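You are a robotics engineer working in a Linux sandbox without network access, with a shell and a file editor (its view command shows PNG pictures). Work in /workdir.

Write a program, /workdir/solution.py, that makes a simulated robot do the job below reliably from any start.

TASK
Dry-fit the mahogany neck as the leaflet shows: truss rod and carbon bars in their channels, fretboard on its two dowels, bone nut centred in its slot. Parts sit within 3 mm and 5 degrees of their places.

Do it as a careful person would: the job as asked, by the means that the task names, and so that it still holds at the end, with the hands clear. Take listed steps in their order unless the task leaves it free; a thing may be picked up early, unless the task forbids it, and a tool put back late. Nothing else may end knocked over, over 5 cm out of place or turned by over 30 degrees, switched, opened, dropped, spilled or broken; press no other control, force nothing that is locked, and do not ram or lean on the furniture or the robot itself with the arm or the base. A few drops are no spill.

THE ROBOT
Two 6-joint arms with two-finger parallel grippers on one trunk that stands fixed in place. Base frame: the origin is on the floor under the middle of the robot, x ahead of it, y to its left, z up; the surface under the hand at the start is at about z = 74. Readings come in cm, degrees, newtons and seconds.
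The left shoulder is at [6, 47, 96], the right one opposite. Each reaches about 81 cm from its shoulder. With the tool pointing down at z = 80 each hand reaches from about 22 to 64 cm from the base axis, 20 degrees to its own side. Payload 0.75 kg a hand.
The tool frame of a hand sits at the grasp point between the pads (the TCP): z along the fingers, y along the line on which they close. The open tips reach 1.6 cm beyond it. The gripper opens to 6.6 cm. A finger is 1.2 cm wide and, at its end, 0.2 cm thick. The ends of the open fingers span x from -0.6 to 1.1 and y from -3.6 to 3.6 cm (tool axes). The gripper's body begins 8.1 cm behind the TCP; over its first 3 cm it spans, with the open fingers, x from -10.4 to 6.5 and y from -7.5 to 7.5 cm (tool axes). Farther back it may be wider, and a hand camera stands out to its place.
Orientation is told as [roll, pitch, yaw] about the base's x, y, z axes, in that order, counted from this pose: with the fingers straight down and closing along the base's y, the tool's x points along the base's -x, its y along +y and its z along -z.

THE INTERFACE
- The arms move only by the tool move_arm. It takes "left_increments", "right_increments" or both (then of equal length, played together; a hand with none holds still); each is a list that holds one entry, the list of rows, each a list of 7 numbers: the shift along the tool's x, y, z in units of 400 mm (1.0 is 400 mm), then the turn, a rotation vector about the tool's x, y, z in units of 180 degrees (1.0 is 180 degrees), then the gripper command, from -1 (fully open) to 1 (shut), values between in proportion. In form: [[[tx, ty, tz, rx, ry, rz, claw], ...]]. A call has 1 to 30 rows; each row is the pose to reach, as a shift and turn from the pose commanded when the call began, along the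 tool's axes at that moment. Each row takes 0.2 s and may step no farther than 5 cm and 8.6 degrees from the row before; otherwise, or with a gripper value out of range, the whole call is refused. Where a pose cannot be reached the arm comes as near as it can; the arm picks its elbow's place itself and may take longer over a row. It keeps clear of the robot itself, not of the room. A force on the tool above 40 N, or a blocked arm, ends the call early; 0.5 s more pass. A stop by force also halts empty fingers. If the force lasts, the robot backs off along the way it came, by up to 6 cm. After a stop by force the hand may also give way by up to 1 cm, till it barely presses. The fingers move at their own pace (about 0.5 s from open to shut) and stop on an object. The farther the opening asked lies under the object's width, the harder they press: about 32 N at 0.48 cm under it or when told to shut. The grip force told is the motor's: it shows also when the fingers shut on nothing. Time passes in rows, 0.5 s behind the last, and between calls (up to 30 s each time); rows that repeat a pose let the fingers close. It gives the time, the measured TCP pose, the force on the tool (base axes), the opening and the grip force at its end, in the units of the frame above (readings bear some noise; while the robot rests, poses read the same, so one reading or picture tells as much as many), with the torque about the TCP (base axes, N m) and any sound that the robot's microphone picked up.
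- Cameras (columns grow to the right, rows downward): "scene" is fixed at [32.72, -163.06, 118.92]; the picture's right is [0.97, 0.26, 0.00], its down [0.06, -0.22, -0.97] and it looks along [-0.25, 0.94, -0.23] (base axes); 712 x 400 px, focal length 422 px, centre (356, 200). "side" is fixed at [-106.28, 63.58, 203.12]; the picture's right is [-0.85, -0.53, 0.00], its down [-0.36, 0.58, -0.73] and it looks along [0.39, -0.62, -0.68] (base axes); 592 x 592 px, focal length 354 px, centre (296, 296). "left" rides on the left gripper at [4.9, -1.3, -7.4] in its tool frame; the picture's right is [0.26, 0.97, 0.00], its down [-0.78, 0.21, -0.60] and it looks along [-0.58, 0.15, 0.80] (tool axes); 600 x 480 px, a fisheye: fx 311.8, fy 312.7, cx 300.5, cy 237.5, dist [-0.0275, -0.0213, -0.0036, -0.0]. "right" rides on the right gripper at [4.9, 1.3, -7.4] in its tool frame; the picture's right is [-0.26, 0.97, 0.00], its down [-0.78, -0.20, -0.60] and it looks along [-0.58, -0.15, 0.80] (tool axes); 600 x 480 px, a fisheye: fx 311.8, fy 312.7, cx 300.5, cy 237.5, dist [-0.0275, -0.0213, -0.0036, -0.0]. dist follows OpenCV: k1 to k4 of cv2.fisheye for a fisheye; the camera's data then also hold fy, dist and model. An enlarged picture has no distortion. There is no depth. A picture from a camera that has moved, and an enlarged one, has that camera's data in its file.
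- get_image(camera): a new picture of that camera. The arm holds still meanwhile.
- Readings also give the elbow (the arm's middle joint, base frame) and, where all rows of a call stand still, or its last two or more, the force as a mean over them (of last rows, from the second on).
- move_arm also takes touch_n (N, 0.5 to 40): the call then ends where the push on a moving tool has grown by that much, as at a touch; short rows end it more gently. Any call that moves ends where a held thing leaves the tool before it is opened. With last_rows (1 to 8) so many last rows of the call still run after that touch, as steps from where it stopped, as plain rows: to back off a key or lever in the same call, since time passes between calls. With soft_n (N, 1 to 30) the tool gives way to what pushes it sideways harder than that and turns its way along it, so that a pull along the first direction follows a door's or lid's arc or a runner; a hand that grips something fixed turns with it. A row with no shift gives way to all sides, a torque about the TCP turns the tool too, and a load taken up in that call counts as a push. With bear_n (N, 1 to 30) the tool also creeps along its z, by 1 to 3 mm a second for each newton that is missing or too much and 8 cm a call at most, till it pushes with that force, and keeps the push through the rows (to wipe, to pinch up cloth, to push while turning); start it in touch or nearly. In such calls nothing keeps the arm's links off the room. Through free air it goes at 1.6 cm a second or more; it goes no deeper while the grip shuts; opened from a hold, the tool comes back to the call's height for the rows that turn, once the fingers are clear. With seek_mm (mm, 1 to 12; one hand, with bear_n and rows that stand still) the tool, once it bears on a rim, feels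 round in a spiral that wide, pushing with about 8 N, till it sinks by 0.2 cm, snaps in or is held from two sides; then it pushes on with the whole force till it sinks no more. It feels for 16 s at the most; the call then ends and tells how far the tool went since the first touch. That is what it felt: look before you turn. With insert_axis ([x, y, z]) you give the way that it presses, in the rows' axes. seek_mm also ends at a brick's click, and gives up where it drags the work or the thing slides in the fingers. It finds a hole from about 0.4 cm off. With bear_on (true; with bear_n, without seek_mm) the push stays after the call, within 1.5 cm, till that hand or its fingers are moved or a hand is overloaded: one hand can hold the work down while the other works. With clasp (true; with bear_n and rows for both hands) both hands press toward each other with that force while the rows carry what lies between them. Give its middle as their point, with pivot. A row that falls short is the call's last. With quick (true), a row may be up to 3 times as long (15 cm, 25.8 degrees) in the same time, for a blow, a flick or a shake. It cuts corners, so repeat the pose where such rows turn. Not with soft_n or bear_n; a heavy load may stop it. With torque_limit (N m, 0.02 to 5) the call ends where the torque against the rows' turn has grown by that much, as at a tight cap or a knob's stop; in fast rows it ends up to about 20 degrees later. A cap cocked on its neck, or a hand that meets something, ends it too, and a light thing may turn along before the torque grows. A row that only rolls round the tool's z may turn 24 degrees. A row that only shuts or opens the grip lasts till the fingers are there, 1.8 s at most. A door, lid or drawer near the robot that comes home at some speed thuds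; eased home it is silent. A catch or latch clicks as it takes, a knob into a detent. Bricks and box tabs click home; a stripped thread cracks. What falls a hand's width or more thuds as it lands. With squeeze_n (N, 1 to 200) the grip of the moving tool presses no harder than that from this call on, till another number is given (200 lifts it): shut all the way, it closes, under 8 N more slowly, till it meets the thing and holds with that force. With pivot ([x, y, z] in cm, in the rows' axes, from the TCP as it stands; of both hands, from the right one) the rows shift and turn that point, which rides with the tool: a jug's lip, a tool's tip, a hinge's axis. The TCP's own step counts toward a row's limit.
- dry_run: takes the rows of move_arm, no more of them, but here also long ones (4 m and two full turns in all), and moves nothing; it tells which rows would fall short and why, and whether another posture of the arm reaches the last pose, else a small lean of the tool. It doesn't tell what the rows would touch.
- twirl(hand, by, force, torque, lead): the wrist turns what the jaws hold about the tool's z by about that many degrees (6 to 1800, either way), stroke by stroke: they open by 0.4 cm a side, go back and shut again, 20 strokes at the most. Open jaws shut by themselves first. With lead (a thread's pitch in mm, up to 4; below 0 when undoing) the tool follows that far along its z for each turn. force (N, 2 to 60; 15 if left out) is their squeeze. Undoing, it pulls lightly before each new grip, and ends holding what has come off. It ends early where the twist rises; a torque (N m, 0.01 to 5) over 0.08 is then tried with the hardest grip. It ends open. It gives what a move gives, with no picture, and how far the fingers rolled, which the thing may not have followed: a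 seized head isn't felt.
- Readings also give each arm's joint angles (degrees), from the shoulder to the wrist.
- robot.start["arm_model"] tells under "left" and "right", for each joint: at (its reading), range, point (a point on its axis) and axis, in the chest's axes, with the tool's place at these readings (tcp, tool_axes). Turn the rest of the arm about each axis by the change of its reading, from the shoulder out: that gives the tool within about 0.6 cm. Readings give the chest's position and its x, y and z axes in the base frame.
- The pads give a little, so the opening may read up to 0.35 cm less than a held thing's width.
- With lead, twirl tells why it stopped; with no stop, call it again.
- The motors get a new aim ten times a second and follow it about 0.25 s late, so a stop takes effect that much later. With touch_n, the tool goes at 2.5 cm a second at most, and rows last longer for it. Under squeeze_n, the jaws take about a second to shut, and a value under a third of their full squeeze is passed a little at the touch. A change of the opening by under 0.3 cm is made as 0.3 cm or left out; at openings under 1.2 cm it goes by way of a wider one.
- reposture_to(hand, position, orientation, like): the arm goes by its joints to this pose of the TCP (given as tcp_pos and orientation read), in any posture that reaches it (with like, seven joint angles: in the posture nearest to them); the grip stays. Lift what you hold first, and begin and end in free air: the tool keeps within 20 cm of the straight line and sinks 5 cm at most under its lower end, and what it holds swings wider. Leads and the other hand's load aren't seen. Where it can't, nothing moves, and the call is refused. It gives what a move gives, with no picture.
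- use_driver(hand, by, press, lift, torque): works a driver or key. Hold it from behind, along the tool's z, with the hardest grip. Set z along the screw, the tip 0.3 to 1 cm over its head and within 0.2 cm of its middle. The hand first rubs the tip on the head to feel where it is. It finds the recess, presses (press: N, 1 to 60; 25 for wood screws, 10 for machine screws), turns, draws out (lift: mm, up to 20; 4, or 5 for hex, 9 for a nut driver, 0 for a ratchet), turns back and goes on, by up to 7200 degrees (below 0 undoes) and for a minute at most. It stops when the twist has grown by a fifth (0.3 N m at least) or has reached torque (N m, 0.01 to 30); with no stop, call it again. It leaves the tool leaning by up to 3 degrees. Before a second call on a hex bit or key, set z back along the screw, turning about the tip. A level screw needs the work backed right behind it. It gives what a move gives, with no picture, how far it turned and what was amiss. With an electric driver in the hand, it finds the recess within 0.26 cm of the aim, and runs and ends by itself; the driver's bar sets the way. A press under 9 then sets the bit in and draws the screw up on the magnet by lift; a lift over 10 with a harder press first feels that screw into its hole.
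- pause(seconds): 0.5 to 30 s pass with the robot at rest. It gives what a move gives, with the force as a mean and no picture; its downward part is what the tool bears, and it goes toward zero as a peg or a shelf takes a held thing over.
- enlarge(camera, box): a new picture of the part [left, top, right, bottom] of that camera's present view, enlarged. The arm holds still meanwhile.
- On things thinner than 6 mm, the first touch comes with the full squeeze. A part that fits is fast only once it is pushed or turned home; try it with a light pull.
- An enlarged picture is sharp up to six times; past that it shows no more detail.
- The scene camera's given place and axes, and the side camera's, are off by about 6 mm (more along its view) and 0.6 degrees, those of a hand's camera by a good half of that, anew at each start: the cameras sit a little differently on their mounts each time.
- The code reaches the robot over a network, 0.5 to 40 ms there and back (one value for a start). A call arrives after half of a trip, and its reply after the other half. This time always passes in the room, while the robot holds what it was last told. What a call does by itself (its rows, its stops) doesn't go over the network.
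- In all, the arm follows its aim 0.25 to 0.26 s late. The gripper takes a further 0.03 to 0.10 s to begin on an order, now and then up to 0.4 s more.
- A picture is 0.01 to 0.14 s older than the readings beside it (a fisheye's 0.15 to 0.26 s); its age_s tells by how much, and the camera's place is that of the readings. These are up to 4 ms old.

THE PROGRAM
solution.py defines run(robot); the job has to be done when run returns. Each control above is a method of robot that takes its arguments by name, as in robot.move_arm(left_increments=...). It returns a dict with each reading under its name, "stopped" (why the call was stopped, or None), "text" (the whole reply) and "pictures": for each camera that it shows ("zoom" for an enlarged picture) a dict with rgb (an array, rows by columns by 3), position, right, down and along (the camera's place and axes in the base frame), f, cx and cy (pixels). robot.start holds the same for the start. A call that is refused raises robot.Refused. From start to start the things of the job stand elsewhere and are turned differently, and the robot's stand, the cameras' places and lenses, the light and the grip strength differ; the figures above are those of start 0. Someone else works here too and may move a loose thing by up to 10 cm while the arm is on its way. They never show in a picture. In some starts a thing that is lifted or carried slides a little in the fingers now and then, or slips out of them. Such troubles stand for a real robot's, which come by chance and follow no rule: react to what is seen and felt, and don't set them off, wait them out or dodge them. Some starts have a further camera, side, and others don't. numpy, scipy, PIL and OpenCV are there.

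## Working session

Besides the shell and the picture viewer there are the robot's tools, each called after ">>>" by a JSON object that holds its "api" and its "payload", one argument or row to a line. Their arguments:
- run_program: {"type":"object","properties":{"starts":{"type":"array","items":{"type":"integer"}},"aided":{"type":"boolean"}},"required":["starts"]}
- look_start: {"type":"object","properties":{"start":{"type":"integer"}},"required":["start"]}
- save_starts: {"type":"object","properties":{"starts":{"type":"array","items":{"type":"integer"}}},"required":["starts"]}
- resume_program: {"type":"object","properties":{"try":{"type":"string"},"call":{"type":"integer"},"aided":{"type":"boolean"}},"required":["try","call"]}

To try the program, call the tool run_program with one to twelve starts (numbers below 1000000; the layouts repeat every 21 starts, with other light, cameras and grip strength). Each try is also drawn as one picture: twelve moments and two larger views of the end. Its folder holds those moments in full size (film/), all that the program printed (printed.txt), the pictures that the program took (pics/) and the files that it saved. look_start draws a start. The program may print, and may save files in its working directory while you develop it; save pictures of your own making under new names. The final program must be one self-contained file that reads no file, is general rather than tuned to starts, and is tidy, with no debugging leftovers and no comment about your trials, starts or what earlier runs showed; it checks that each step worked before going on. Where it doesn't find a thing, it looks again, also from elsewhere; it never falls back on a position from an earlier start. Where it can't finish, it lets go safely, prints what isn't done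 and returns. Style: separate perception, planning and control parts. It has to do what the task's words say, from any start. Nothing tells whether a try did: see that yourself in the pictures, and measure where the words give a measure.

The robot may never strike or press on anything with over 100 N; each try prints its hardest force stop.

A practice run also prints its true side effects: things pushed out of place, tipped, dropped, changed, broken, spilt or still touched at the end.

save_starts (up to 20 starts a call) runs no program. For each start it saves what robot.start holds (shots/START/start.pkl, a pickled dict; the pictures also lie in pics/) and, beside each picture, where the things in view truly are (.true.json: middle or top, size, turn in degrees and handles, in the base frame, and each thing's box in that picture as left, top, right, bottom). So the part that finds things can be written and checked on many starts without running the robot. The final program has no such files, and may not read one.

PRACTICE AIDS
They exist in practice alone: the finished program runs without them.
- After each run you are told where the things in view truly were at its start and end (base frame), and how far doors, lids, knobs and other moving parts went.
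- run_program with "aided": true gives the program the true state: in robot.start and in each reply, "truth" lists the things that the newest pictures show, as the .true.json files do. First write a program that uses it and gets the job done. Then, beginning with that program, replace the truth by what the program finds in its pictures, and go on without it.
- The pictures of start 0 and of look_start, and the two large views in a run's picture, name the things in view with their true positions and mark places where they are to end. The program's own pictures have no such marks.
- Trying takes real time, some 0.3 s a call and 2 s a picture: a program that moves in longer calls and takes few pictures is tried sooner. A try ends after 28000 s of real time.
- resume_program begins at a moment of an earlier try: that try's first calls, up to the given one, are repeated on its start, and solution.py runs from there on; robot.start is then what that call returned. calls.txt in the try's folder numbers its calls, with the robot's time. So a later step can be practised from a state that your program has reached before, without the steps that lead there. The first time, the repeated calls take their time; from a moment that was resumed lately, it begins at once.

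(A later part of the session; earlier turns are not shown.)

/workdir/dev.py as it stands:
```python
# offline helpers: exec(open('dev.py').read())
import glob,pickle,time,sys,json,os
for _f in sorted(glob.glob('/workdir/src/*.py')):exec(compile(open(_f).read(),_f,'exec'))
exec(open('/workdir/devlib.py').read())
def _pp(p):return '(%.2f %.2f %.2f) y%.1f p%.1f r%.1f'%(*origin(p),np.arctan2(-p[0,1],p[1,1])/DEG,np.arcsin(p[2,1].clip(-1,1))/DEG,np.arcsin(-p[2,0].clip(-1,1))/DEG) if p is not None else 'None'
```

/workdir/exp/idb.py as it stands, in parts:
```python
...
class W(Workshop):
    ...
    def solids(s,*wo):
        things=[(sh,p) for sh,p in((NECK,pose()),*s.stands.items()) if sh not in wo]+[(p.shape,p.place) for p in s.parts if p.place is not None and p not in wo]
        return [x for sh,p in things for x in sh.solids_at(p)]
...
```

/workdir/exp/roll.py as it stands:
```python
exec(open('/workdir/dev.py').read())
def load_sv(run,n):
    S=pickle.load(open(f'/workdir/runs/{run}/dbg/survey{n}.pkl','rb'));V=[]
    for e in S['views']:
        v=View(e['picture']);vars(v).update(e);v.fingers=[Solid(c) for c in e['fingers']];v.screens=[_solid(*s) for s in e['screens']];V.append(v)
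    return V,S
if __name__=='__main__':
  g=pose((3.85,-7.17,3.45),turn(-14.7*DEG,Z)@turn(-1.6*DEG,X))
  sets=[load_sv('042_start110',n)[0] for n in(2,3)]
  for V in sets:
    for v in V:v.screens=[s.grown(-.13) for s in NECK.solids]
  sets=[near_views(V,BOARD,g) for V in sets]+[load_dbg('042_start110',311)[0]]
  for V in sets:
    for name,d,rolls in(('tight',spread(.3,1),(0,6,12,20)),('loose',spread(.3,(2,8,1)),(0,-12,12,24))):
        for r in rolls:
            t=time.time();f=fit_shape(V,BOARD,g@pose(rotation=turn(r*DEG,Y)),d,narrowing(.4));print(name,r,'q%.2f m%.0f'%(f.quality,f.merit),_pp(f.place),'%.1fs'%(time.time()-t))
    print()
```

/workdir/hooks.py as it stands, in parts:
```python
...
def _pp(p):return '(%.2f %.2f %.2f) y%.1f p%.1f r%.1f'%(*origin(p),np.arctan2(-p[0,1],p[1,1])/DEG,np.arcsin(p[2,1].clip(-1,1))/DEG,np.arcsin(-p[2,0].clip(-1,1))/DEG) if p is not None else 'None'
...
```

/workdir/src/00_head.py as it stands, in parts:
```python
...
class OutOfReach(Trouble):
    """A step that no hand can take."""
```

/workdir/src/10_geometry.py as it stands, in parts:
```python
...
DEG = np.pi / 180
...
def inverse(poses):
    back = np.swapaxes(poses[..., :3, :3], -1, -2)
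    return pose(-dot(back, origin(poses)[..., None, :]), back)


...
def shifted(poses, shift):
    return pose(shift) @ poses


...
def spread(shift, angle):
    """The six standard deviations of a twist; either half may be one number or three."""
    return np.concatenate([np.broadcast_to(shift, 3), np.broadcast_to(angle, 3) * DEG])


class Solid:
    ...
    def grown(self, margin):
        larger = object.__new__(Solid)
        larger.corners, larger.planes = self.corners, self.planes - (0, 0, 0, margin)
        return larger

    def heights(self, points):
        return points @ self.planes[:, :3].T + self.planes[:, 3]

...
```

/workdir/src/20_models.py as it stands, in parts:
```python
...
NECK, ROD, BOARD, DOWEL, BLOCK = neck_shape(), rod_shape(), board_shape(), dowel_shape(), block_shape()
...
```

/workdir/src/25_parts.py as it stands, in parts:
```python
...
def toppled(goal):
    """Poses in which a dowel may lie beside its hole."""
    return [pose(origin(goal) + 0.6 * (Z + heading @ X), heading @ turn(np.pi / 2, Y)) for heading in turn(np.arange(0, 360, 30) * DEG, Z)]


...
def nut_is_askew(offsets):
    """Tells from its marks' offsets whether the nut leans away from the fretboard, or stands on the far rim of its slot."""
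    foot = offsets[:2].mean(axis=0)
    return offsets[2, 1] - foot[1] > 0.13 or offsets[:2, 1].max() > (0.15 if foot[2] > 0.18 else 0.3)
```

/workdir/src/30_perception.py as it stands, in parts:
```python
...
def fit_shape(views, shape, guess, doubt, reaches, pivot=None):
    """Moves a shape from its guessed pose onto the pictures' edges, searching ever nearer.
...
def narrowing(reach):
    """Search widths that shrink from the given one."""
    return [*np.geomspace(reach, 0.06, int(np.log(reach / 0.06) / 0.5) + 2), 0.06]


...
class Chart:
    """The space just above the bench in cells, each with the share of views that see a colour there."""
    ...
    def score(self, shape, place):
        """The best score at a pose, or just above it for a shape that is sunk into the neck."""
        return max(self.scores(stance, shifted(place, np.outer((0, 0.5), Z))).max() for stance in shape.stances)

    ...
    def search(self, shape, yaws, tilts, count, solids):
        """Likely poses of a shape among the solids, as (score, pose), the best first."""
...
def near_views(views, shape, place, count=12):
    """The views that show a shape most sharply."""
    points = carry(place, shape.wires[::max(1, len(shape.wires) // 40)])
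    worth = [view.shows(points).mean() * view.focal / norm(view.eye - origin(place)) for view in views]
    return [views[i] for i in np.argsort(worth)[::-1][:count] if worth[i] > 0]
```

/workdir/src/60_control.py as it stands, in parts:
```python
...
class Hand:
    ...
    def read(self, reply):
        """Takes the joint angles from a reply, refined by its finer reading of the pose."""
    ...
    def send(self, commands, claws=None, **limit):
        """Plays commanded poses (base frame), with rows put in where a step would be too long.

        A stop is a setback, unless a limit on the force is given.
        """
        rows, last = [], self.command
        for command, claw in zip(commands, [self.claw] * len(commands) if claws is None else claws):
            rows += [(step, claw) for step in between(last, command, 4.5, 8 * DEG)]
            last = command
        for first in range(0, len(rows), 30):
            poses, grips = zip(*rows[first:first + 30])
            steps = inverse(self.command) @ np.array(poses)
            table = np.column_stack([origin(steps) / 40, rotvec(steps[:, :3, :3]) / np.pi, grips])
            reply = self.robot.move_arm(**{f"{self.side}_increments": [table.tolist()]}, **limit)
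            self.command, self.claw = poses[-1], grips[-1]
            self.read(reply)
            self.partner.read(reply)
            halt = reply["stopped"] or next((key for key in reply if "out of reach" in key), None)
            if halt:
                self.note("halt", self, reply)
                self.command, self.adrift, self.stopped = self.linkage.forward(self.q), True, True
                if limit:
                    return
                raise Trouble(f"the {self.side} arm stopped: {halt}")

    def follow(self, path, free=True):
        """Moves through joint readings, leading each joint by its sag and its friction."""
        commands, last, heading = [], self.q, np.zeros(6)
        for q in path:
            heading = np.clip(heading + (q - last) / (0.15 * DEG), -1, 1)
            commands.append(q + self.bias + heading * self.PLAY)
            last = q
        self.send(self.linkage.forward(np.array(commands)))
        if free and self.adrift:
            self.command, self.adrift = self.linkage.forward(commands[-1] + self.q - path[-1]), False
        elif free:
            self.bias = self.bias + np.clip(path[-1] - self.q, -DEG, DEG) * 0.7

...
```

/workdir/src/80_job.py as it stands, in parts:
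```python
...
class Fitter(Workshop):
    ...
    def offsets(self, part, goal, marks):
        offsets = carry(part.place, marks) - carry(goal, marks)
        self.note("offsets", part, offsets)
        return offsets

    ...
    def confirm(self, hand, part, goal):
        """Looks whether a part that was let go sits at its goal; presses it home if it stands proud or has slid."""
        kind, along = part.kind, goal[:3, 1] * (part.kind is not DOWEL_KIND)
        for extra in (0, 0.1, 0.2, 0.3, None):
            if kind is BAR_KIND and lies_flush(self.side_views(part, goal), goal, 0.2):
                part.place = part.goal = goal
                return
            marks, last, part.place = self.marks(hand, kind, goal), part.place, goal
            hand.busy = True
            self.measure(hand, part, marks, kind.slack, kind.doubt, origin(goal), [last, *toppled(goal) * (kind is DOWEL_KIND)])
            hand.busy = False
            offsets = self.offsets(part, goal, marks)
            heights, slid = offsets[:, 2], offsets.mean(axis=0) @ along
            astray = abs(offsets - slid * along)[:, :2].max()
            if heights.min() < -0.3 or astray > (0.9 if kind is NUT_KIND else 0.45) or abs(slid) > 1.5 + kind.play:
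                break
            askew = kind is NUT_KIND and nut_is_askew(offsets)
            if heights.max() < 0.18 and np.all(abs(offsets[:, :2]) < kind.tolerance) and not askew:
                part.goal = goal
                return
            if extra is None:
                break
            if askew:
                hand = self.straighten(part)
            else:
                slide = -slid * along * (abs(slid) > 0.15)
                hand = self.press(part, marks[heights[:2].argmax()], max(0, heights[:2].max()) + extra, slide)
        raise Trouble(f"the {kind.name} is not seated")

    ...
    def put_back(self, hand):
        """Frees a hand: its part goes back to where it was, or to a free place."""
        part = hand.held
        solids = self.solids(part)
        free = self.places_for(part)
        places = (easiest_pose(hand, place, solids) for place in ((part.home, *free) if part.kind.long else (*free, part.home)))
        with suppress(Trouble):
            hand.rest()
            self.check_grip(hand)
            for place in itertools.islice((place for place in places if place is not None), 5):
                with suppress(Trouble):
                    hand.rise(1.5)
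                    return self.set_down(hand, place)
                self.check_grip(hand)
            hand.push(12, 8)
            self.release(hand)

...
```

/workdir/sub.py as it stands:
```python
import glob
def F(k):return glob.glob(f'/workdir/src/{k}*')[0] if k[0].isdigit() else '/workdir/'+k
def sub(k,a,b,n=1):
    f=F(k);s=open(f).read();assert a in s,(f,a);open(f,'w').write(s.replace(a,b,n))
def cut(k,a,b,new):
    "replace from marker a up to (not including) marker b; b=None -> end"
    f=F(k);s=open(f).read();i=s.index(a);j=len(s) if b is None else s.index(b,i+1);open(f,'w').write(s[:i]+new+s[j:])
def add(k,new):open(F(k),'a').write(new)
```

```bash
cd /workdir && export OPENBLAS_NUM_THREADS=1 && python3 - <<'EOF'
from sub import *
sub('30','> TINT','> 0.1')
# confirm
sub('80','''        kind, along = part.kind, goal[:3, 1] * (part.kind is not DOWEL_KIND)
        for extra''','''        kind, along = part.kind, goal[:3, 1] * (part.kind is not DOWEL_KIND)
        others = toppled(goal) if kind is DOWEL_KIND else shifted(goal, -np.outer(np.arange(0.7, kind.play, 0.7), along))
        for extra''')
sub('80','[last, *toppled(goal) * (kind is DOWEL_KIND)])','[last, *others])')
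sub('80','''            askew = kind is NUT_KIND and nut_is_askew(offsets)
            if heights.max() < 0.18 and np.all(abs(offsets[:, :2]) < kind.tolerance) and not askew:
''','''            askew, short = kind is NUT_KIND and nut_is_askew(offsets), kind.play > 0 and slid < -0.15
            if heights.max() < 0.18 and np.all(abs(offsets[:, :2]) < kind.tolerance) and not (askew or short and extra == 0):
''')
sub('80','slide = -slid * along * (abs(slid) > 0.15)','slide = (0.3 * short - slid) * along * (abs(slid) > 0.15)')
# guard
sub('60','''        rows, last = [], self.command
''','''        rows, last = [], self.command
        elbows = self.linkage.inverse(np.array([last, *commands]))[:, 2]
        if elbows.min() < min(17 * DEG, elbows[0] - DEG):
            raise OutOfReach(f"the {self.side} arm would be stretched too far")
''')
# put_back
sub('80','((part.home, *free) if part.kind.long else (*free, part.home))','((part.home, *free) if part.kind in (ROD_KIND, BAR_KIND) else (*free, part.home))')
EOF
grep -n "follow\|def rise" src/60_control.py | head; cat d.sh c.sh; bash d.sh 043 154 'fret' 2>/dev/null | tail -60
```

```text
68:    def follow(self, path, free=True):
91:        self.follow(self.calibration.joints(between(self.tool, goal, step, 4 * DEG, pivot)), free)
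93:    def rise(self, height, up=Z):
94:        """Draws the tool back in a straight line, slowly at first, as far as the arm can follow."""
97:        self.follow(path, free=False)
#!/bin/bash
# d.sh run start kindpattern [n]
grep -E "DROP|Setb|HALT|NOWAY|Error|(found|measure|plan) ($3)" runs/$1_start$2/out.txt | sed -E 's/^\[ *([0-9]+) (c[0-9]+) [0-9]+s\]/\1 \2/; s/sup ([^/]*)[^(]*/\1 /; s/([[ (-])0\./\1./g; s/measure /m /; s/ d \[.*\] w/ w/; s/(truss|carbon) //; s/fretboard/B/; s/ y \[[^]]*\] q.*to / to /; s/Setback: (the )?/! /' | cut -c1-130 | sed -n "${4:-1,30}p"
#!/bin/bash
# c.sh run start pattern : compact log lines
grep -E "$3" runs/$1_start$2/out.txt | sed -E 's/^\[ *([0-9]+) (c[0-9]+) [0-9]+s\]/\1 \2/; s/sup ([^/]*)[^(]*/\1 /; s/^ +land[^s]*//; s/ +sank//g; s/([[ (-])0\./\1./g; s/measure /m /; s/ d \[.*\] w/ w/' | cut -c1-${4:-160}
28 c120 found B (11.99 -13.24 1.66) y3.7 p-.0 r6.5
242 c902 m B .97 (11.04 -13.47 1.70) y-1.6 p0.1 r0.3 w 2.98 T[11 -13.5 1.7] y-2 t0
245 c916 m B .83 (9.95 -13.52 1.68) y-3.3 p-.0 r0.4 w 2.98 T[10.9 -13.6 1.7] y-3 t0
248 c936 m B .96 (9.68 -13.48 1.76) y-8.2 p-.0 r1.1 w 6.60 T[9.6 -13.5 1.7] y-8 t0
251 c951 m B .95 (9.52 -13.49 1.74) y-9.0 p-.1 r1.3 w 6.60 T[9.4 -13.5 1.7] y-9 t0
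252 c951 plan B right cost 12.3 tip [-.01 -22.36 -.81] z [.22 .17 -.96] to (.00 -12.49 3.85) y-22.0
254 c956 m B .93 (9.40 -13.39 1.73) y-8.9 p0.4 r0.4 w 6.60 T[9.4 -13.5 1.7] y-9 t0
256 c995 HALT right row 6 (right hand): the held thing left the tool; the commanded pose is now the meas [4.7, -5.3, 6.7] [] tip [
! right arm stopped: stopped in row 6 (right hand): the held thing left the tool; the commanded pose is now the measured one.
257 c997 HALT right row 4 (right hand): the force on the tool changed by as much as was asked; the comma [2.8, -1.5, 2.0] [] tip [
277 c1096 found B None
! B was not found.
302 c1198 found B None
! B was not found.
327 c1301 found B None
! B was not found.
352 c1404 found B None
! B was not found.
377 c1507 found B None
! B was not found.
402 c1611 found B None
! B was not found.
427 c1717 found B None
! B was not found.
452 c1823 found B None
! B was not found.
```

```bash
cd /workdir && export OPENBLAS_NUM_THREADS=1 && python3 - <<'EOF'
from sub import *
sub('60','''        """Moves through joint readings, leading each joint by its sag and its friction."""''','''        """Moves through joint readings, leading each joint by its sag and its friction. The elbow always stays a little bent."""''')
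sub('60','''            commands.append(q + self.bias + heading * self.PLAY)
''','''            led = q + self.bias + heading * self.PLAY
            commands.append(led + max(0, 18 * DEG - led[2]) * np.array([0, -0.5, 1, 0, -0.5, 0]))
''')
EOF
cat > exp/tboard.py <<'EOF'
exec(open('/workdir/exp/roll.py').read().split("if __name__")[0])
for a in sys.argv[1:]:
    run,n=a.split(':');V,S=load_sv(run,int(n))
    for v in V:v.screens=NECK.solids[:3]
    c=Chart(V);t=time.time()
    for v in V:v.screens=[s.grown(-.13) for s in NECK.solids]
    F=c.search(BOARD,np.arange(360),np.arange(-8,8.1,1),20,NECK.solids);print(a,'%.0fs'%(time.time()-t))
    for sc,g in F[:3]:
        near=near_views(V,BOARD,g);f=fit_shape(near,BOARD,g,BOARD_KIND.doubt,narrowing(.4));print(' g %.2f'%sc,_pp(g),'-> q%.2f'%f.quality,_pp(f.place))
        if sc<.3*F[0][0]:continue
        for r in(.9,.9,.5):
            f=fit_shape(near,BOARD,f.place,spread(.3,(4,8,1)),narrowing(r));print('      %.1f q%.2f s%.2f'%(r,f.quality,c.score(BOARD,f.place)),_pp(f.place))
EOF
ls runs/043_start154/dbg/surv* runs/043_start134/dbg/surv* runs/043_start128/dbg/surv* runs/043_start148/dbg/surv* | xargs -n1 basename | tr '\n' ' '; (python3 exp/tboard.py 043_start154:3 043_start154:5 043_start134:9 > /tmp/a.txt 2>&1 & python3 exp/tboard.py 043_start154:1 043_start128:9 042_start110:2 > /tmp/b.txt 2>&1; wait); cat /tmp/a.txt /tmp/b.txt
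```

```text
survey1.pkl survey2.pkl survey3.pkl survey4.pkl survey5.pkl survey6.pkl survey7.pkl survey8.pkl survey9.pkl survey1.pkl survey2.pkl survey3.pkl survey4.pkl survey5.pkl survey6.pkl survey7.pkl survey8.pkl survey9.pkl survey1.pkl survey2.pkl survey3.pkl survey4.pkl survey5.pkl survey6.pkl survey7.pkl survey8.pkl survey9.pkl survey1.pkl survey2.pkl survey3.pkl survey4.pkl survey5.pkl survey6.pkl survey7.pkl survey8.pkl survey9.pkl 043_start154:3 3s
 g 0.44 (4.10 -19.10 3.35) y166.0 p5.0 r-0.0 -> q0.11 (4.10 -19.14 3.32) y166.2 p5.1 r0.0
      0.9 q0.11 s0.46 (4.10 -19.14 3.35) y166.2 p5.1 r1.3
      0.9 q0.12 s0.46 (4.10 -19.14 3.36) y166.2 p5.0 r2.2
      0.5 q0.12 s0.46 (4.11 -19.14 3.36) y166.2 p5.0 r2.5
 g 0.32 (5.50 -13.30 2.75) y166.0 p6.0 r-0.0 -> q0.15 (5.54 -13.26 2.79) y166.3 p6.1 r0.1
      0.9 q0.15 s0.33 (5.55 -13.26 2.83) y166.3 p6.1 r2.3
      0.9 q0.15 s0.33 (5.56 -13.26 2.86) y166.3 p6.1 r3.4
      0.5 q0.15 s0.33 (5.56 -13.26 2.89) y166.3 p6.1 r4.4
 g 0.30 (6.70 -8.10 2.35) y166.0 p5.0 r-0.0 -> q0.10 (6.76 -8.11 2.30) y166.3 p5.4 r-0.1
      0.9 q0.10 s0.37 (6.79 -8.12 2.30) y166.3 p6.1 r-0.7
      0.9 q0.10 s0.37 (6.78 -8.15 2.30) y166.3 p6.4 r-1.6
      0.5 q0.10 s0.37 (6.78 -8.21 2.31) y166.3 p6.9 r-2.6
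043_start154:5 3s
 g 0.39 (2.50 -14.90 3.53) y-14.0 p-3.0 r-0.0 -> q0.39 (2.58 -14.93 3.50) y-13.9 p-4.2 r0.5
      0.9 q0.92 s0.60 (2.53 -14.94 3.53) y-13.7 p-5.9 r21.6
      0.9 q0.92 s0.60 (2.53 -14.94 3.53) y-13.7 p-5.9 r21.7
      0.5 q0.92 s0.60 (2.53 -14.94 3.53) y-13.7 p-5.9 r21.7
 g 0.33 (4.10 -19.10 3.45) y167.0 p5.0 r-0.0 -> q0.12 (4.10 -19.12 3.42) y166.3 p5.3 r0.2
      0.9 q0.12 s0.35 (4.10 -19.12 3.43) y166.3 p5.4 r1.6
      0.9 q0.12 s0.35 (4.10 -19.12 3.44) y166.3 p5.3 r2.3
      0.5 q0.12 s0.35 (4.10 -19.12 3.43) y166.3 p5.3 r2.0
 g 0.30 (6.70 -8.10 2.35) y167.0 p5.0 r-0.0 -> q0.11 (6.70 -8.23 2.39) y166.6 p5.7 r-0.0
      0.9 q0.11 s0.22 (6.72 -8.27 2.48) y166.4 p7.3 r0.4
      0.9 q0.11 s0.20 (6.73 -8.25 2.56) y166.4 p7.8 r-0.0
      0.5 q0.11 s0.19 (6.75 -8.24 2.60) y166.3 p8.2 r1.1
043_start134:9 3s
 g 0.95 (8.50 -5.70 0.30) y1.0 p0.0 r-0.0 -> q0.95 (8.52 -5.62 0.26) y1.1 p0.2 r0.7
      0.9 q0.95 s0.92 (8.52 -5.62 0.26) y1.1 p0.2 r1.2
      0.9 q0.95 s0.92 (8.52 -5.62 0.26) y1.1 p0.2 r1.2
      0.5 q0.95 s0.92 (8.52 -5.62 0.26) y1.1 p0.2 r1.2
 g 0.47 (11.10 -9.30 0.30) y-179.0 p0.0 r-0.0 -> q0.14 (11.06 -9.19 0.27) y-178.9 p-0.4 r-0.1
      0.9 q0.14 s0.43 (11.09 -9.14 0.23) y-178.9 p-0.1 r0.8
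      0.9 q0.14 s0.42 (11.10 -9.14 0.22) y-178.9 p-0.1 r1.1
      0.5 q0.14 s0.41 (11.10 -9.13 0.21) y-178.8 p-0.1 r1.2
 g 0.46 (10.90 2.10 0.30) y-179.0 p0.0 r-0.0 -> q0.11 (10.86 2.04 0.41) y-179.0 p0.5 r0.0
      0.9 q0.11 s0.32 (10.90 1.99 0.41) y-178.8 p0.5 r0.5
      0.9 q0.11 s0.26 (10.88 1.99 0.50) y-178.7 p1.0 r-0.2
      0.5 q0.11 s0.26 (10.88 1.99 0.52) y-178.7 p1.1 r-0.3
043_start154:1 3s
 g 0.72 (11.90 -13.30 1.50) y4.0 p0.0 r-0.0 -> q0.86 (11.92 -13.26 1.63) y3.8 p0.0 r1.2
      0.9 q0.87 s0.71 (11.92 -13.26 1.64) y3.8 p0.0 r1.7
      0.9 q0.87 s0.71 (11.92 -13.26 1.64) y3.8 p0.0 r1.7
      0.5 q0.87 s0.71 (11.92 -13.26 1.64) y3.8 p0.0 r1.7
 g 0.39 (13.90 -5.50 1.50) y-176.0 p0.0 r-0.0 -> q0.10 (13.95 -5.54 1.59) y-176.2 p-0.4 r0.3
      0.9 q0.11 s0.30 (14.07 -5.55 1.84) y-176.5 p-0.5 r13.8
      0.9 q0.13 s0.26 (14.07 -5.55 2.13) y-176.3 p-0.6 r24.8
      0.5 q0.13 s0.28 (14.01 -5.55 2.20) y-176.3 p-0.5 r26.6
 g 0.34 (14.70 -16.70 1.50) y-176.0 p0.0 r-0.0 -> q0.12 (14.59 -16.64 1.66) y-176.1 p-0.2 r0.2
      0.9 q0.11 s0.31 (14.59 -16.63 1.71) y-176.1 p-0.3 r1.3
      0.9 q0.11 s0.30 (14.66 -16.62 1.88) y-176.0 p-0.3 r10.0
      0.5 q0.11 s0.29 (14.71 -16.62 2.06) y-175.9 p-0.4 r19.5
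043_start128:9 3s
 g 0.90 (-5.90 -7.50 2.11) y-0.0 p-1.0 r-0.0 -> q0.42 (-5.82 -7.40 2.13) y-0.1 p-0.6 r-0.5
      0.9 q0.90 s0.93 (-5.53 -7.40 1.56) y-0.1 p-0.4 r-31.3
      0.9 q0.90 s0.92 (-5.53 -7.40 1.55) y-0.1 p-0.4 r-31.4
      0.5 q0.90 s0.92 (-5.53 -7.40 1.55) y-0.1 p-0.4 r-31.4
 g 0.32 (-7.10 -7.50 1.53) y4.0 p-3.0 r-0.0 -> q0.23 (-7.16 -7.54 1.30) y4.4 p-3.1 r-0.2
      0.9 q0.26 s0.31 (-7.18 -7.56 1.04) y4.8 p-3.4 r-12.1
      0.9 q0.28 s0.30 (-7.18 -7.53 0.89) y4.8 p-3.2 r-17.9
      0.5 q0.29 s0.25 (-7.15 -7.50 0.79) y4.6 p-3.0 r-21.3
 g 0.29 (-9.10 -31.70 3.10) y135.0 p0.0 r-0.0 -> q0.13 (-9.11 -31.76 3.08) y135.1 p0.2 r-0.2
      0.9 q0.13 s0.22 (-9.14 -31.81 3.08) y135.0 p0.2 r-1.0
      0.9 q0.13 s0.24 (-9.22 -31.80 3.10) y134.6 p0.0 r-0.8
      0.5 q0.12 s0.23 (-9.27 -31.77 3.11) y134.3 p0.2 r-0.3
042_start110:2 3s
 g 0.55 (3.90 -7.10 3.22) y-15.0 p-2.0 r-0.0 -> q0.60 (3.81 -7.19 3.09) y-14.6 p-2.9 r1.7
      0.9 q0.90 s0.85 (3.81 -7.19 3.12) y-14.5 p-3.4 r12.7
      0.9 q0.90 s0.85 (3.81 -7.19 3.12) y-14.5 p-3.4 r12.7
      0.5 q0.90 s0.85 (3.81 -7.19 3.12) y-14.5 p-3.4 r12.7
 g 0.40 (5.30 -11.30 3.03) y165.0 p3.0 r-0.0 -> q0.12 (5.31 -11.24 3.09) y165.4 p3.2 r0.0
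      0.9 q0.12 s0.42 (5.32 -11.23 3.08) y165.5 p3.4 r1.3
      0.9 q0.13 s0.43 (5.33 -11.22 3.08) y165.5 p3.4 r2.4
      0.5 q0.12 s0.43 (5.34 -11.20 3.09) y165.5 p3.3 r2.8
 g 0.33 (2.10 -6.90 3.61) y-8.0 p-1.0 r-0.0 -> q0.28 (2.15 -6.84 3.44) y-8.1 p-2.0 r0.5
      0.9 q0.32 s0.29 (2.18 -6.84 3.43) y-8.3 p-2.4 r6.4
      0.9 q0.32 s0.32 (2.17 -6.82 3.47) y-8.6 p-2.4 r9.2
      0.5 q0.34 s0.28 (2.21 -6.82 3.47) y-9.1 p-2.5 r9.5
```

```bash
cd /workdir && cat exp/tlean.py; cat exp/top.py | head -30; ls exp | tr '\n' ' '
```

```text
exec(open('/workdir/dev.py').read())
P=pose((-5.6,-7.9,1.61),turn(-30.8*DEG,Y))
print(carry(P,BOARD.corners).round(2))
for r in (-13,-10,-8,-5,-3,0,3,5,8):
  out=[]
  for d in (.3,.4,.5):
    g=pinches(BOARD,[0],d,[0],[0],[r]);t=P@g['tool'][0];w=g['width'][0]
    o=[]
    for m in (0,.5,1.):
        F=carry(t,finger_points(w+m));o.append('%.2f/%.2f'%(clearance(F,[BENCH]),clearance(F,NECK.solids)))
    out.append(' '.join(o))
  print(r,'tool z',t[:3,2].round(2),' | '.join(out))
exec(open('/workdir/exp/roll.py').read().split("if __name__")[0])
ims=[]
for a in sys.argv[1:]:
    run,n=a.split(':');V,S=load_sv(run,int(n))
    for v in V:v.screens=[]
    im=part_ortho(V,pose(),(-19,19),(-40,35),1.5,.1,.12)
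    ims.append(label(ticks(im,(-19,19),(-40,35),.1)*1,a[4:]))
sheet(ims,2,750)
arm_fit.py ba.pkl ba.py base.py cal.py dbgtouch.py dow.py dow2.py dow3.py drag.py drops.py drops.txt dry.py e1.py e10.py e2.py e20.py e3.py e4.py e5.py e6.py e7.py e8.py e9.py far.py farb.py fing.pkl fing.py geo.py idb.py infl.py l7.py land.py lay.py layouts.json m1.py mklay.py nut.py play.py probe.py rake.py roll.py skip.py stiff.py stiff2.py sunk.py surv.py sync.py t.py t154.py tboard.py tilt.py tlean.py top.py ttint.py vis.py 
```

```bash
cd /workdir && export OPENBLAS_NUM_THREADS=1 && python3 exp/tlean.py
```

```text
[[ -7.94 -31.4   -0.13]
 [ -8.24 -31.4    0.38]
 [ -2.96 -31.4    2.84]
 [ -3.26 -31.4    3.35]
 [ -7.29  15.6    0.25]
 [ -7.6   15.6    0.77]
 [ -3.6   15.6    2.45]
 [ -3.91  15.6    2.97]]
-13 tool z [ 0.69  0.   -0.72] -0.80/0.78 -0.97/0.60 -1.14/0.42 | -0.88/0.73 -1.05/0.55 -1.23/0.37 | -0.97/0.68 -1.14/0.50 -1.31/0.32
-10 tool z [ 0.65  0.   -0.76] -0.55/0.78 -0.72/0.59 -0.88/0.40 | -0.64/0.73 -0.80/0.54 -0.96/0.35 | -0.72/0.67 -0.89/0.48 -1.05/0.30
-8 tool z [ 0.63  0.   -0.78] -0.39/0.77 -0.55/0.58 -0.71/0.38 | -0.48/0.72 -0.64/0.53 -0.79/0.33 | -0.56/0.67 -0.72/0.48 -0.88/0.28
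-5 tool z [ 0.58  0.   -0.81] -0.16/0.77 -0.30/0.56 -0.45/0.36 | -0.24/0.72 -0.39/0.51 -0.53/0.31 | -0.33/0.67 -0.47/0.46 -0.62/0.26
-3 tool z [ 0.56  0.   -0.83] 0.00/0.76 -0.14/0.56 -0.28/0.35 | -0.09/0.71 -0.22/0.51 -0.36/0.30 | -0.17/0.66 -0.31/0.45 -0.45/0.25
0 tool z [ 0.51  0.   -0.86] 0.24/0.76 0.11/0.55 -0.02/0.33 | 0.15/0.71 0.02/0.49 -0.11/0.28 | 0.06/0.66 -0.06/0.44 -0.19/0.23
3 tool z [ 0.47  0.   -0.88] 0.24/0.62 0.13/0.40 0.01/0.18 | 0.16/0.57 0.04/0.35 -0.08/0.13 | 0.07/0.52 -0.05/0.30 -0.16/0.08
5 tool z [ 0.44  0.   -0.9 ] 0.25/0.53 0.14/0.30 0.03/0.08 | 0.16/0.48 0.05/0.25 -0.06/0.03 | 0.08/0.42 -0.03/0.20 -0.14/-0.03
8 tool z [ 0.39  0.   -0.92] 0.26/0.37 0.16/0.14 0.06/-0.08 | 0.17/0.32 0.07/0.09 -0.02/-0.13 | 0.08/0.26 -0.01/0.04 -0.11/-0.18
```

```bash
cd /workdir && grep -n "" runs/043_start154/out.txt | sed -n '/plan fretboard/,/Setback/p' | cut -c1-260 | head -20; echo; grep -E "fretboard|HALT|Setb|gripped" runs/043_start175/out.txt | sed -n '1,60p' | cut -c1-220 | grep -v "cand " | tail -32; cat exp/t154.py
```

```text
282:[252 c951 1768s] plan fretboard right cost 12.3 tip [-0.01 -22.36 -0.81] z [0.22 0.17 -0.96] y [-0.97 0 -0.22] q [-6 67 35 8 68 -87] [-3 33 99 7 35 -76] to (0.00 -12.49 3.85) y-22.0
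283:[253 c956 1775s]   look right n4 sup 0.90/234 x 0.66/44 d [ 0.04  0.05  0.03 -0.29 -0.46  0.12] [0.16] eye [  1. -42.  12.]
284:[254 c956 1776s] measure fretboard sup 0.93/1663 x 0.91/1183 (9.40 -13.39 1.73) y-8.9 p0.4 r0.4 d [-0.12 0.1 0][0.3 -0.9 0.1] w 6.60 T[9.4 -13.5 1.7] y-9 t0
285:      land 39/-86 41/42 2/6      land 3/-20 2/-20 7/-16 6/-16 6/-16 11/-15 5/-16 6/-16 4/-14 4/-13 6/-16 6/-17 6/-16 9/-16 4/-17 4/-16 6/-17 5/-16 5/-16 4/-17 4/-17 2/-15 8/-14 16/-17 7/-15 11/-17 12/-16 6/-16 5/-15 7/-16 6/-16 3/-13
286:[255 c992 1824s] gripped 5.55 32N
287:[256 c995 1836s] HALT right row 6 (right hand): the held thing left the tool; the commanded pose is now the meas [4.7, -5.3, 6.7] [] tip [-3.02 -35.03 4.78]
288:Setback: the right arm stopped: stopped in row 6 (right hand): the held thing left the tool; the commanded pose is now the measured one.

[331 c1308 2712s] measure fretboard sup 0.99/633 x 0.99/487 (10.86 -13.41 1.78) y-14.6 p0.2 r0.7 d [0.01 0.02 -0.06][0.2 -0.1 -0.1] w 6.60 T[10.9 -13.4 1.7] y-14 t0
[332 c1320 2730s] HALT right row 8 (right hand): the force on the tool passed its limit at 40 N (the readings are [-5.2, 0.8, 3.0] [] tip [5.08 -35.42 1.61]
Setback: the right arm stopped: stopped in row 8 (right hand): the force on the tool passed its limit at 40 N (the readings are from after the stop); the commanded pose is now the measured one.
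[350 c1416 2890s] found fretboard (10.87 -13.41 1.69) y-14.4 p0.0 r0.9
[356 c1426 2929s] plan fretboard right cost 11.8 tip [0 -23.1 -0.79] z [0.2 0 -0.98] y [0.98 0 0.2] q [-3 66 37 -4 69 106] [0 34 95 -9 42 120] to (0.00 -12.41 3.85) y-22.0
[358 c1431 2937s] measure fretboard sup 0.98/595 x 0.98/456 (10.86 -13.45 1.75) y-14.5 p0.2 r0.5 d [-0.01 -0.04 0.06][0.1 -0.4 0] w 6.60 T[10.9 -13.4 1.7] y-14 t0
[359 c1452 2981s] gripped 0.00 22N
Setback: the right hand has lost its part.
[377 c1551 3126s] found fretboard (10.04 -13.24 1.74) y-1.8 p0.0 r0.9
[385 c1579 3187s] measure fretboard sup 0.90/384 x 0.99/262 (10.90 -12.96 1.95) y-11.1 p0.5 r0.8 d [1.97 0.14 0.21][0.4 -0.2 -4.7] w 6.58 T[11 -13 1.7] y-11 t0
[388 c1595 3210s] measure fretboard sup 0.91/465 x 1.00/276 (10.73 -12.97 1.84) y-12.6 p0.1 r0.7 d [0.17 -0.03 -0.11][-0.4 0 0] w 6.58 T[10.7 -13 1.7] y-13 t0
[389 c1595 3211s] plan fretboard NONE
[390 c1595 3211s] plan fretboard NONE
Setback: the fretboard is out of reach.
[408 c1692 3351s] found fretboard (10.74 -12.98 1.71) y-12.6 p-0.0 r3.1
[414 c1702 3385s] plan fretboard NONE
[415 c1702 3385s] plan fretboard NONE
Setback: the fretboard is out of reach.
[433 c1800 3533s] found fretboard (10.71 -12.99 1.65) y-12.6 p0.0 r0.9
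[439 c1809 3567s] plan fretboard NONE
[440 c1809 3567s] plan fretboard NONE
Setback: the fretboard is out of reach.
[458 c1906 3717s] found fretboard (10.71 -12.97 1.75) y-12.6 p0.0 r0.5
[464 c1916 3754s] plan fretboard right cost 12.3 tip [0 -23.1 -0.79] z [0.2 0 -0.98] y [0.98 0 0.2] q [-2 68 33 -4 70 104] [0 34 95 -9 42 121] to (0.00 -11.97 3.85) y-22.0
[466 c1921 3763s] measure fretboard sup 0.98/606 x 0.98/464 (10.74 -13.00 1.89) y-12.7 p0.3 r0.2 d [0.03 -0.03 0.14][0.3 -0.3 -0.1] w 6.58 T[10.7 -13 1.7] y-13 t0
[467 c1926 3770s] HALT right row 8 (right hand): the force on the tool passed its limit at 40 N (the readings are [3.2, 0.1, 5.4] [] tip [5.56 -35.51 1.81]
Setback: the right arm stopped: stopped in row 8 (right hand): the force on the tool passed its limit at 40 N (the readings are from after the stop); the commanded pose is now the measured one.
[485 c2028 3926s] found fretboard (10.76 -12.98 1.75) y-12.4 p-0.0 r0.9
[491 c2037 3963s] plan fretboard NONE
[492 c2037 3963s] plan fretboard NONE
Setback: the fretboard is out of reach.
Not fitted: fretboard, nut.
exec(open('/workdir/exp/roll.py').read().split("if __name__")[0])
for n in (3,9):
    V,S=load_sv('043_start154',n)
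    for v in V:v.screens=[s.grown(-.13) for s in NECK.solids]
    g=pose((2.55,-14.9,3.5),turn(-13.9*DEG,Z)@turn(-5*DEG,X))
    near=near_views(V,BOARD,g)
    for r in (-10,0,10,20):
        f=Fit(g@pose(rotation=turn(r*DEG,Y)),None)
        for k in range(3):
            t=time.time();f=fit_shape(near,BOARD,f.place,spread(.3,(4,8,1)),narrowing(.4));print(n,r,k,'q%.2f m%.0f'%(f.quality,f.merit),_pp(f.place),'%.1fs'%(time.time()-t))
sheet([draw(v,BOARD,f.place) for v in near[:6]],3,520)
```

```bash
cd /workdir && export OPENBLAS_NUM_THREADS=1 && cat exp/l7.py | head -40; cat dev.py | head -20; for r in 043_start154 043_start175 042_start112 042_start133; do python3 - <<EOF
import pickle,glob,numpy as np
f=sorted(glob.glob('/workdir/runs/$r/dbg/state_*.pkl'),key=lambda f:int(f.split('_')[-1][:-4]))[-1]
S=pickle.load(open(f,'rb'));print('$r',f.split('/')[-1],(S['hands'][0]['cal']['values'][6:12]*57.3).round(1),S['hands'][0]['cal']['values'][:3].round(2),[None if s is None else s[:2,3].round(1) for s in S['stands']])
EOF
done
```

```text
_h0=Fitter.heave
def _heave(self,part):
    print('board',_pp(part.place),'rest',_pp(self.stands[BOARD_REST]),'heel',point(part.place,(0,-22,0)))
    h=self.hands[0];sw=Swing(self.stands[BOARD_REST],point(h.calibration.mounting(),h.linkage.shoulder));S=self.solids(part)
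    for d in(.3,0,-.5,-1,-1.5):
      for dv in(0,.5):
        P=shifted(sw(part.place,d),dv*Y);o=[]
        for off in(-21.6,-22.2,-22.7,-23.1):
            G=pinches(BOARD,(0,180),.5,signed(10,20,30,38),(off,),signed(6,8,10,11.5,13),lever=12)
            T=P@G['tool'];q=h.calibration.joints(T);ok=np.isfinite(strain(q))
            r=[finger_room(t,w,S) for t,w in zip(T[ok],G['width'][ok])];c=[crowding(t,w,S,.06) for t,w in zip(T[ok],G['width'][ok])]
            o+=['%g: %d/%d room %.2f'%(off,np.isfinite(c).sum(),ok.sum(),max(r,default=-9))]
        print(d,dv,'heel u %.1f'%point(P,(0,-22,0))[0],*o,sep='  ')
    raise SystemExit
Fitter.heave=_heave
# offline helpers: exec(open('dev.py').read())
import glob,pickle,time,sys,json,os
for _f in sorted(glob.glob('/workdir/src/*.py')):exec(compile(open(_f).read(),_f,'exec'))
exec(open('/workdir/devlib.py').read())
def _pp(p):return '(%.2f %.2f %.2f) y%.1f p%.1f r%.1f'%(*origin(p),np.arctan2(-p[0,1],p[1,1])/DEG,np.arcsin(p[2,1].clip(-1,1))/DEG,np.arcsin(-p[2,0].clip(-1,1))/DEG) if p is not None else 'None'
043_start154 state_1832.pkl [-0.4  0.3 -0.6  1.7 -2.1 -4. ] [-0.69  3.29  0.09] [array([-13.6,  24.4]), array([-12.7,  -6.9]), array([ 10.1, -13.5])]
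043_start175 state_2037.pkl [-0.4  0.5 -0.7  1.8 -2.  -3.9] [-1.96  1.73  0.02] [array([-13.5,  24.4]), array([-12.9,  -6.9]), array([ 10.6, -13.6])]
042_start112 state_1138.pkl [-0.4  0.2 -0.7  1.7 -2.  -4. ] [-0.29  2.98  0.22] [array([-13.6,  24.4]), array([-13. ,  -6.9]), array([ 10.5, -13.2])]
042_start133 state_1588.pkl [-0.4  0.3 -0.4  1.7 -2.  -3.7] [-1.08  3.07 -0.07] [array([-13.5,  24.5]), array([-12.7,  -6.8]), array([ 10.4, -13.4])]
```

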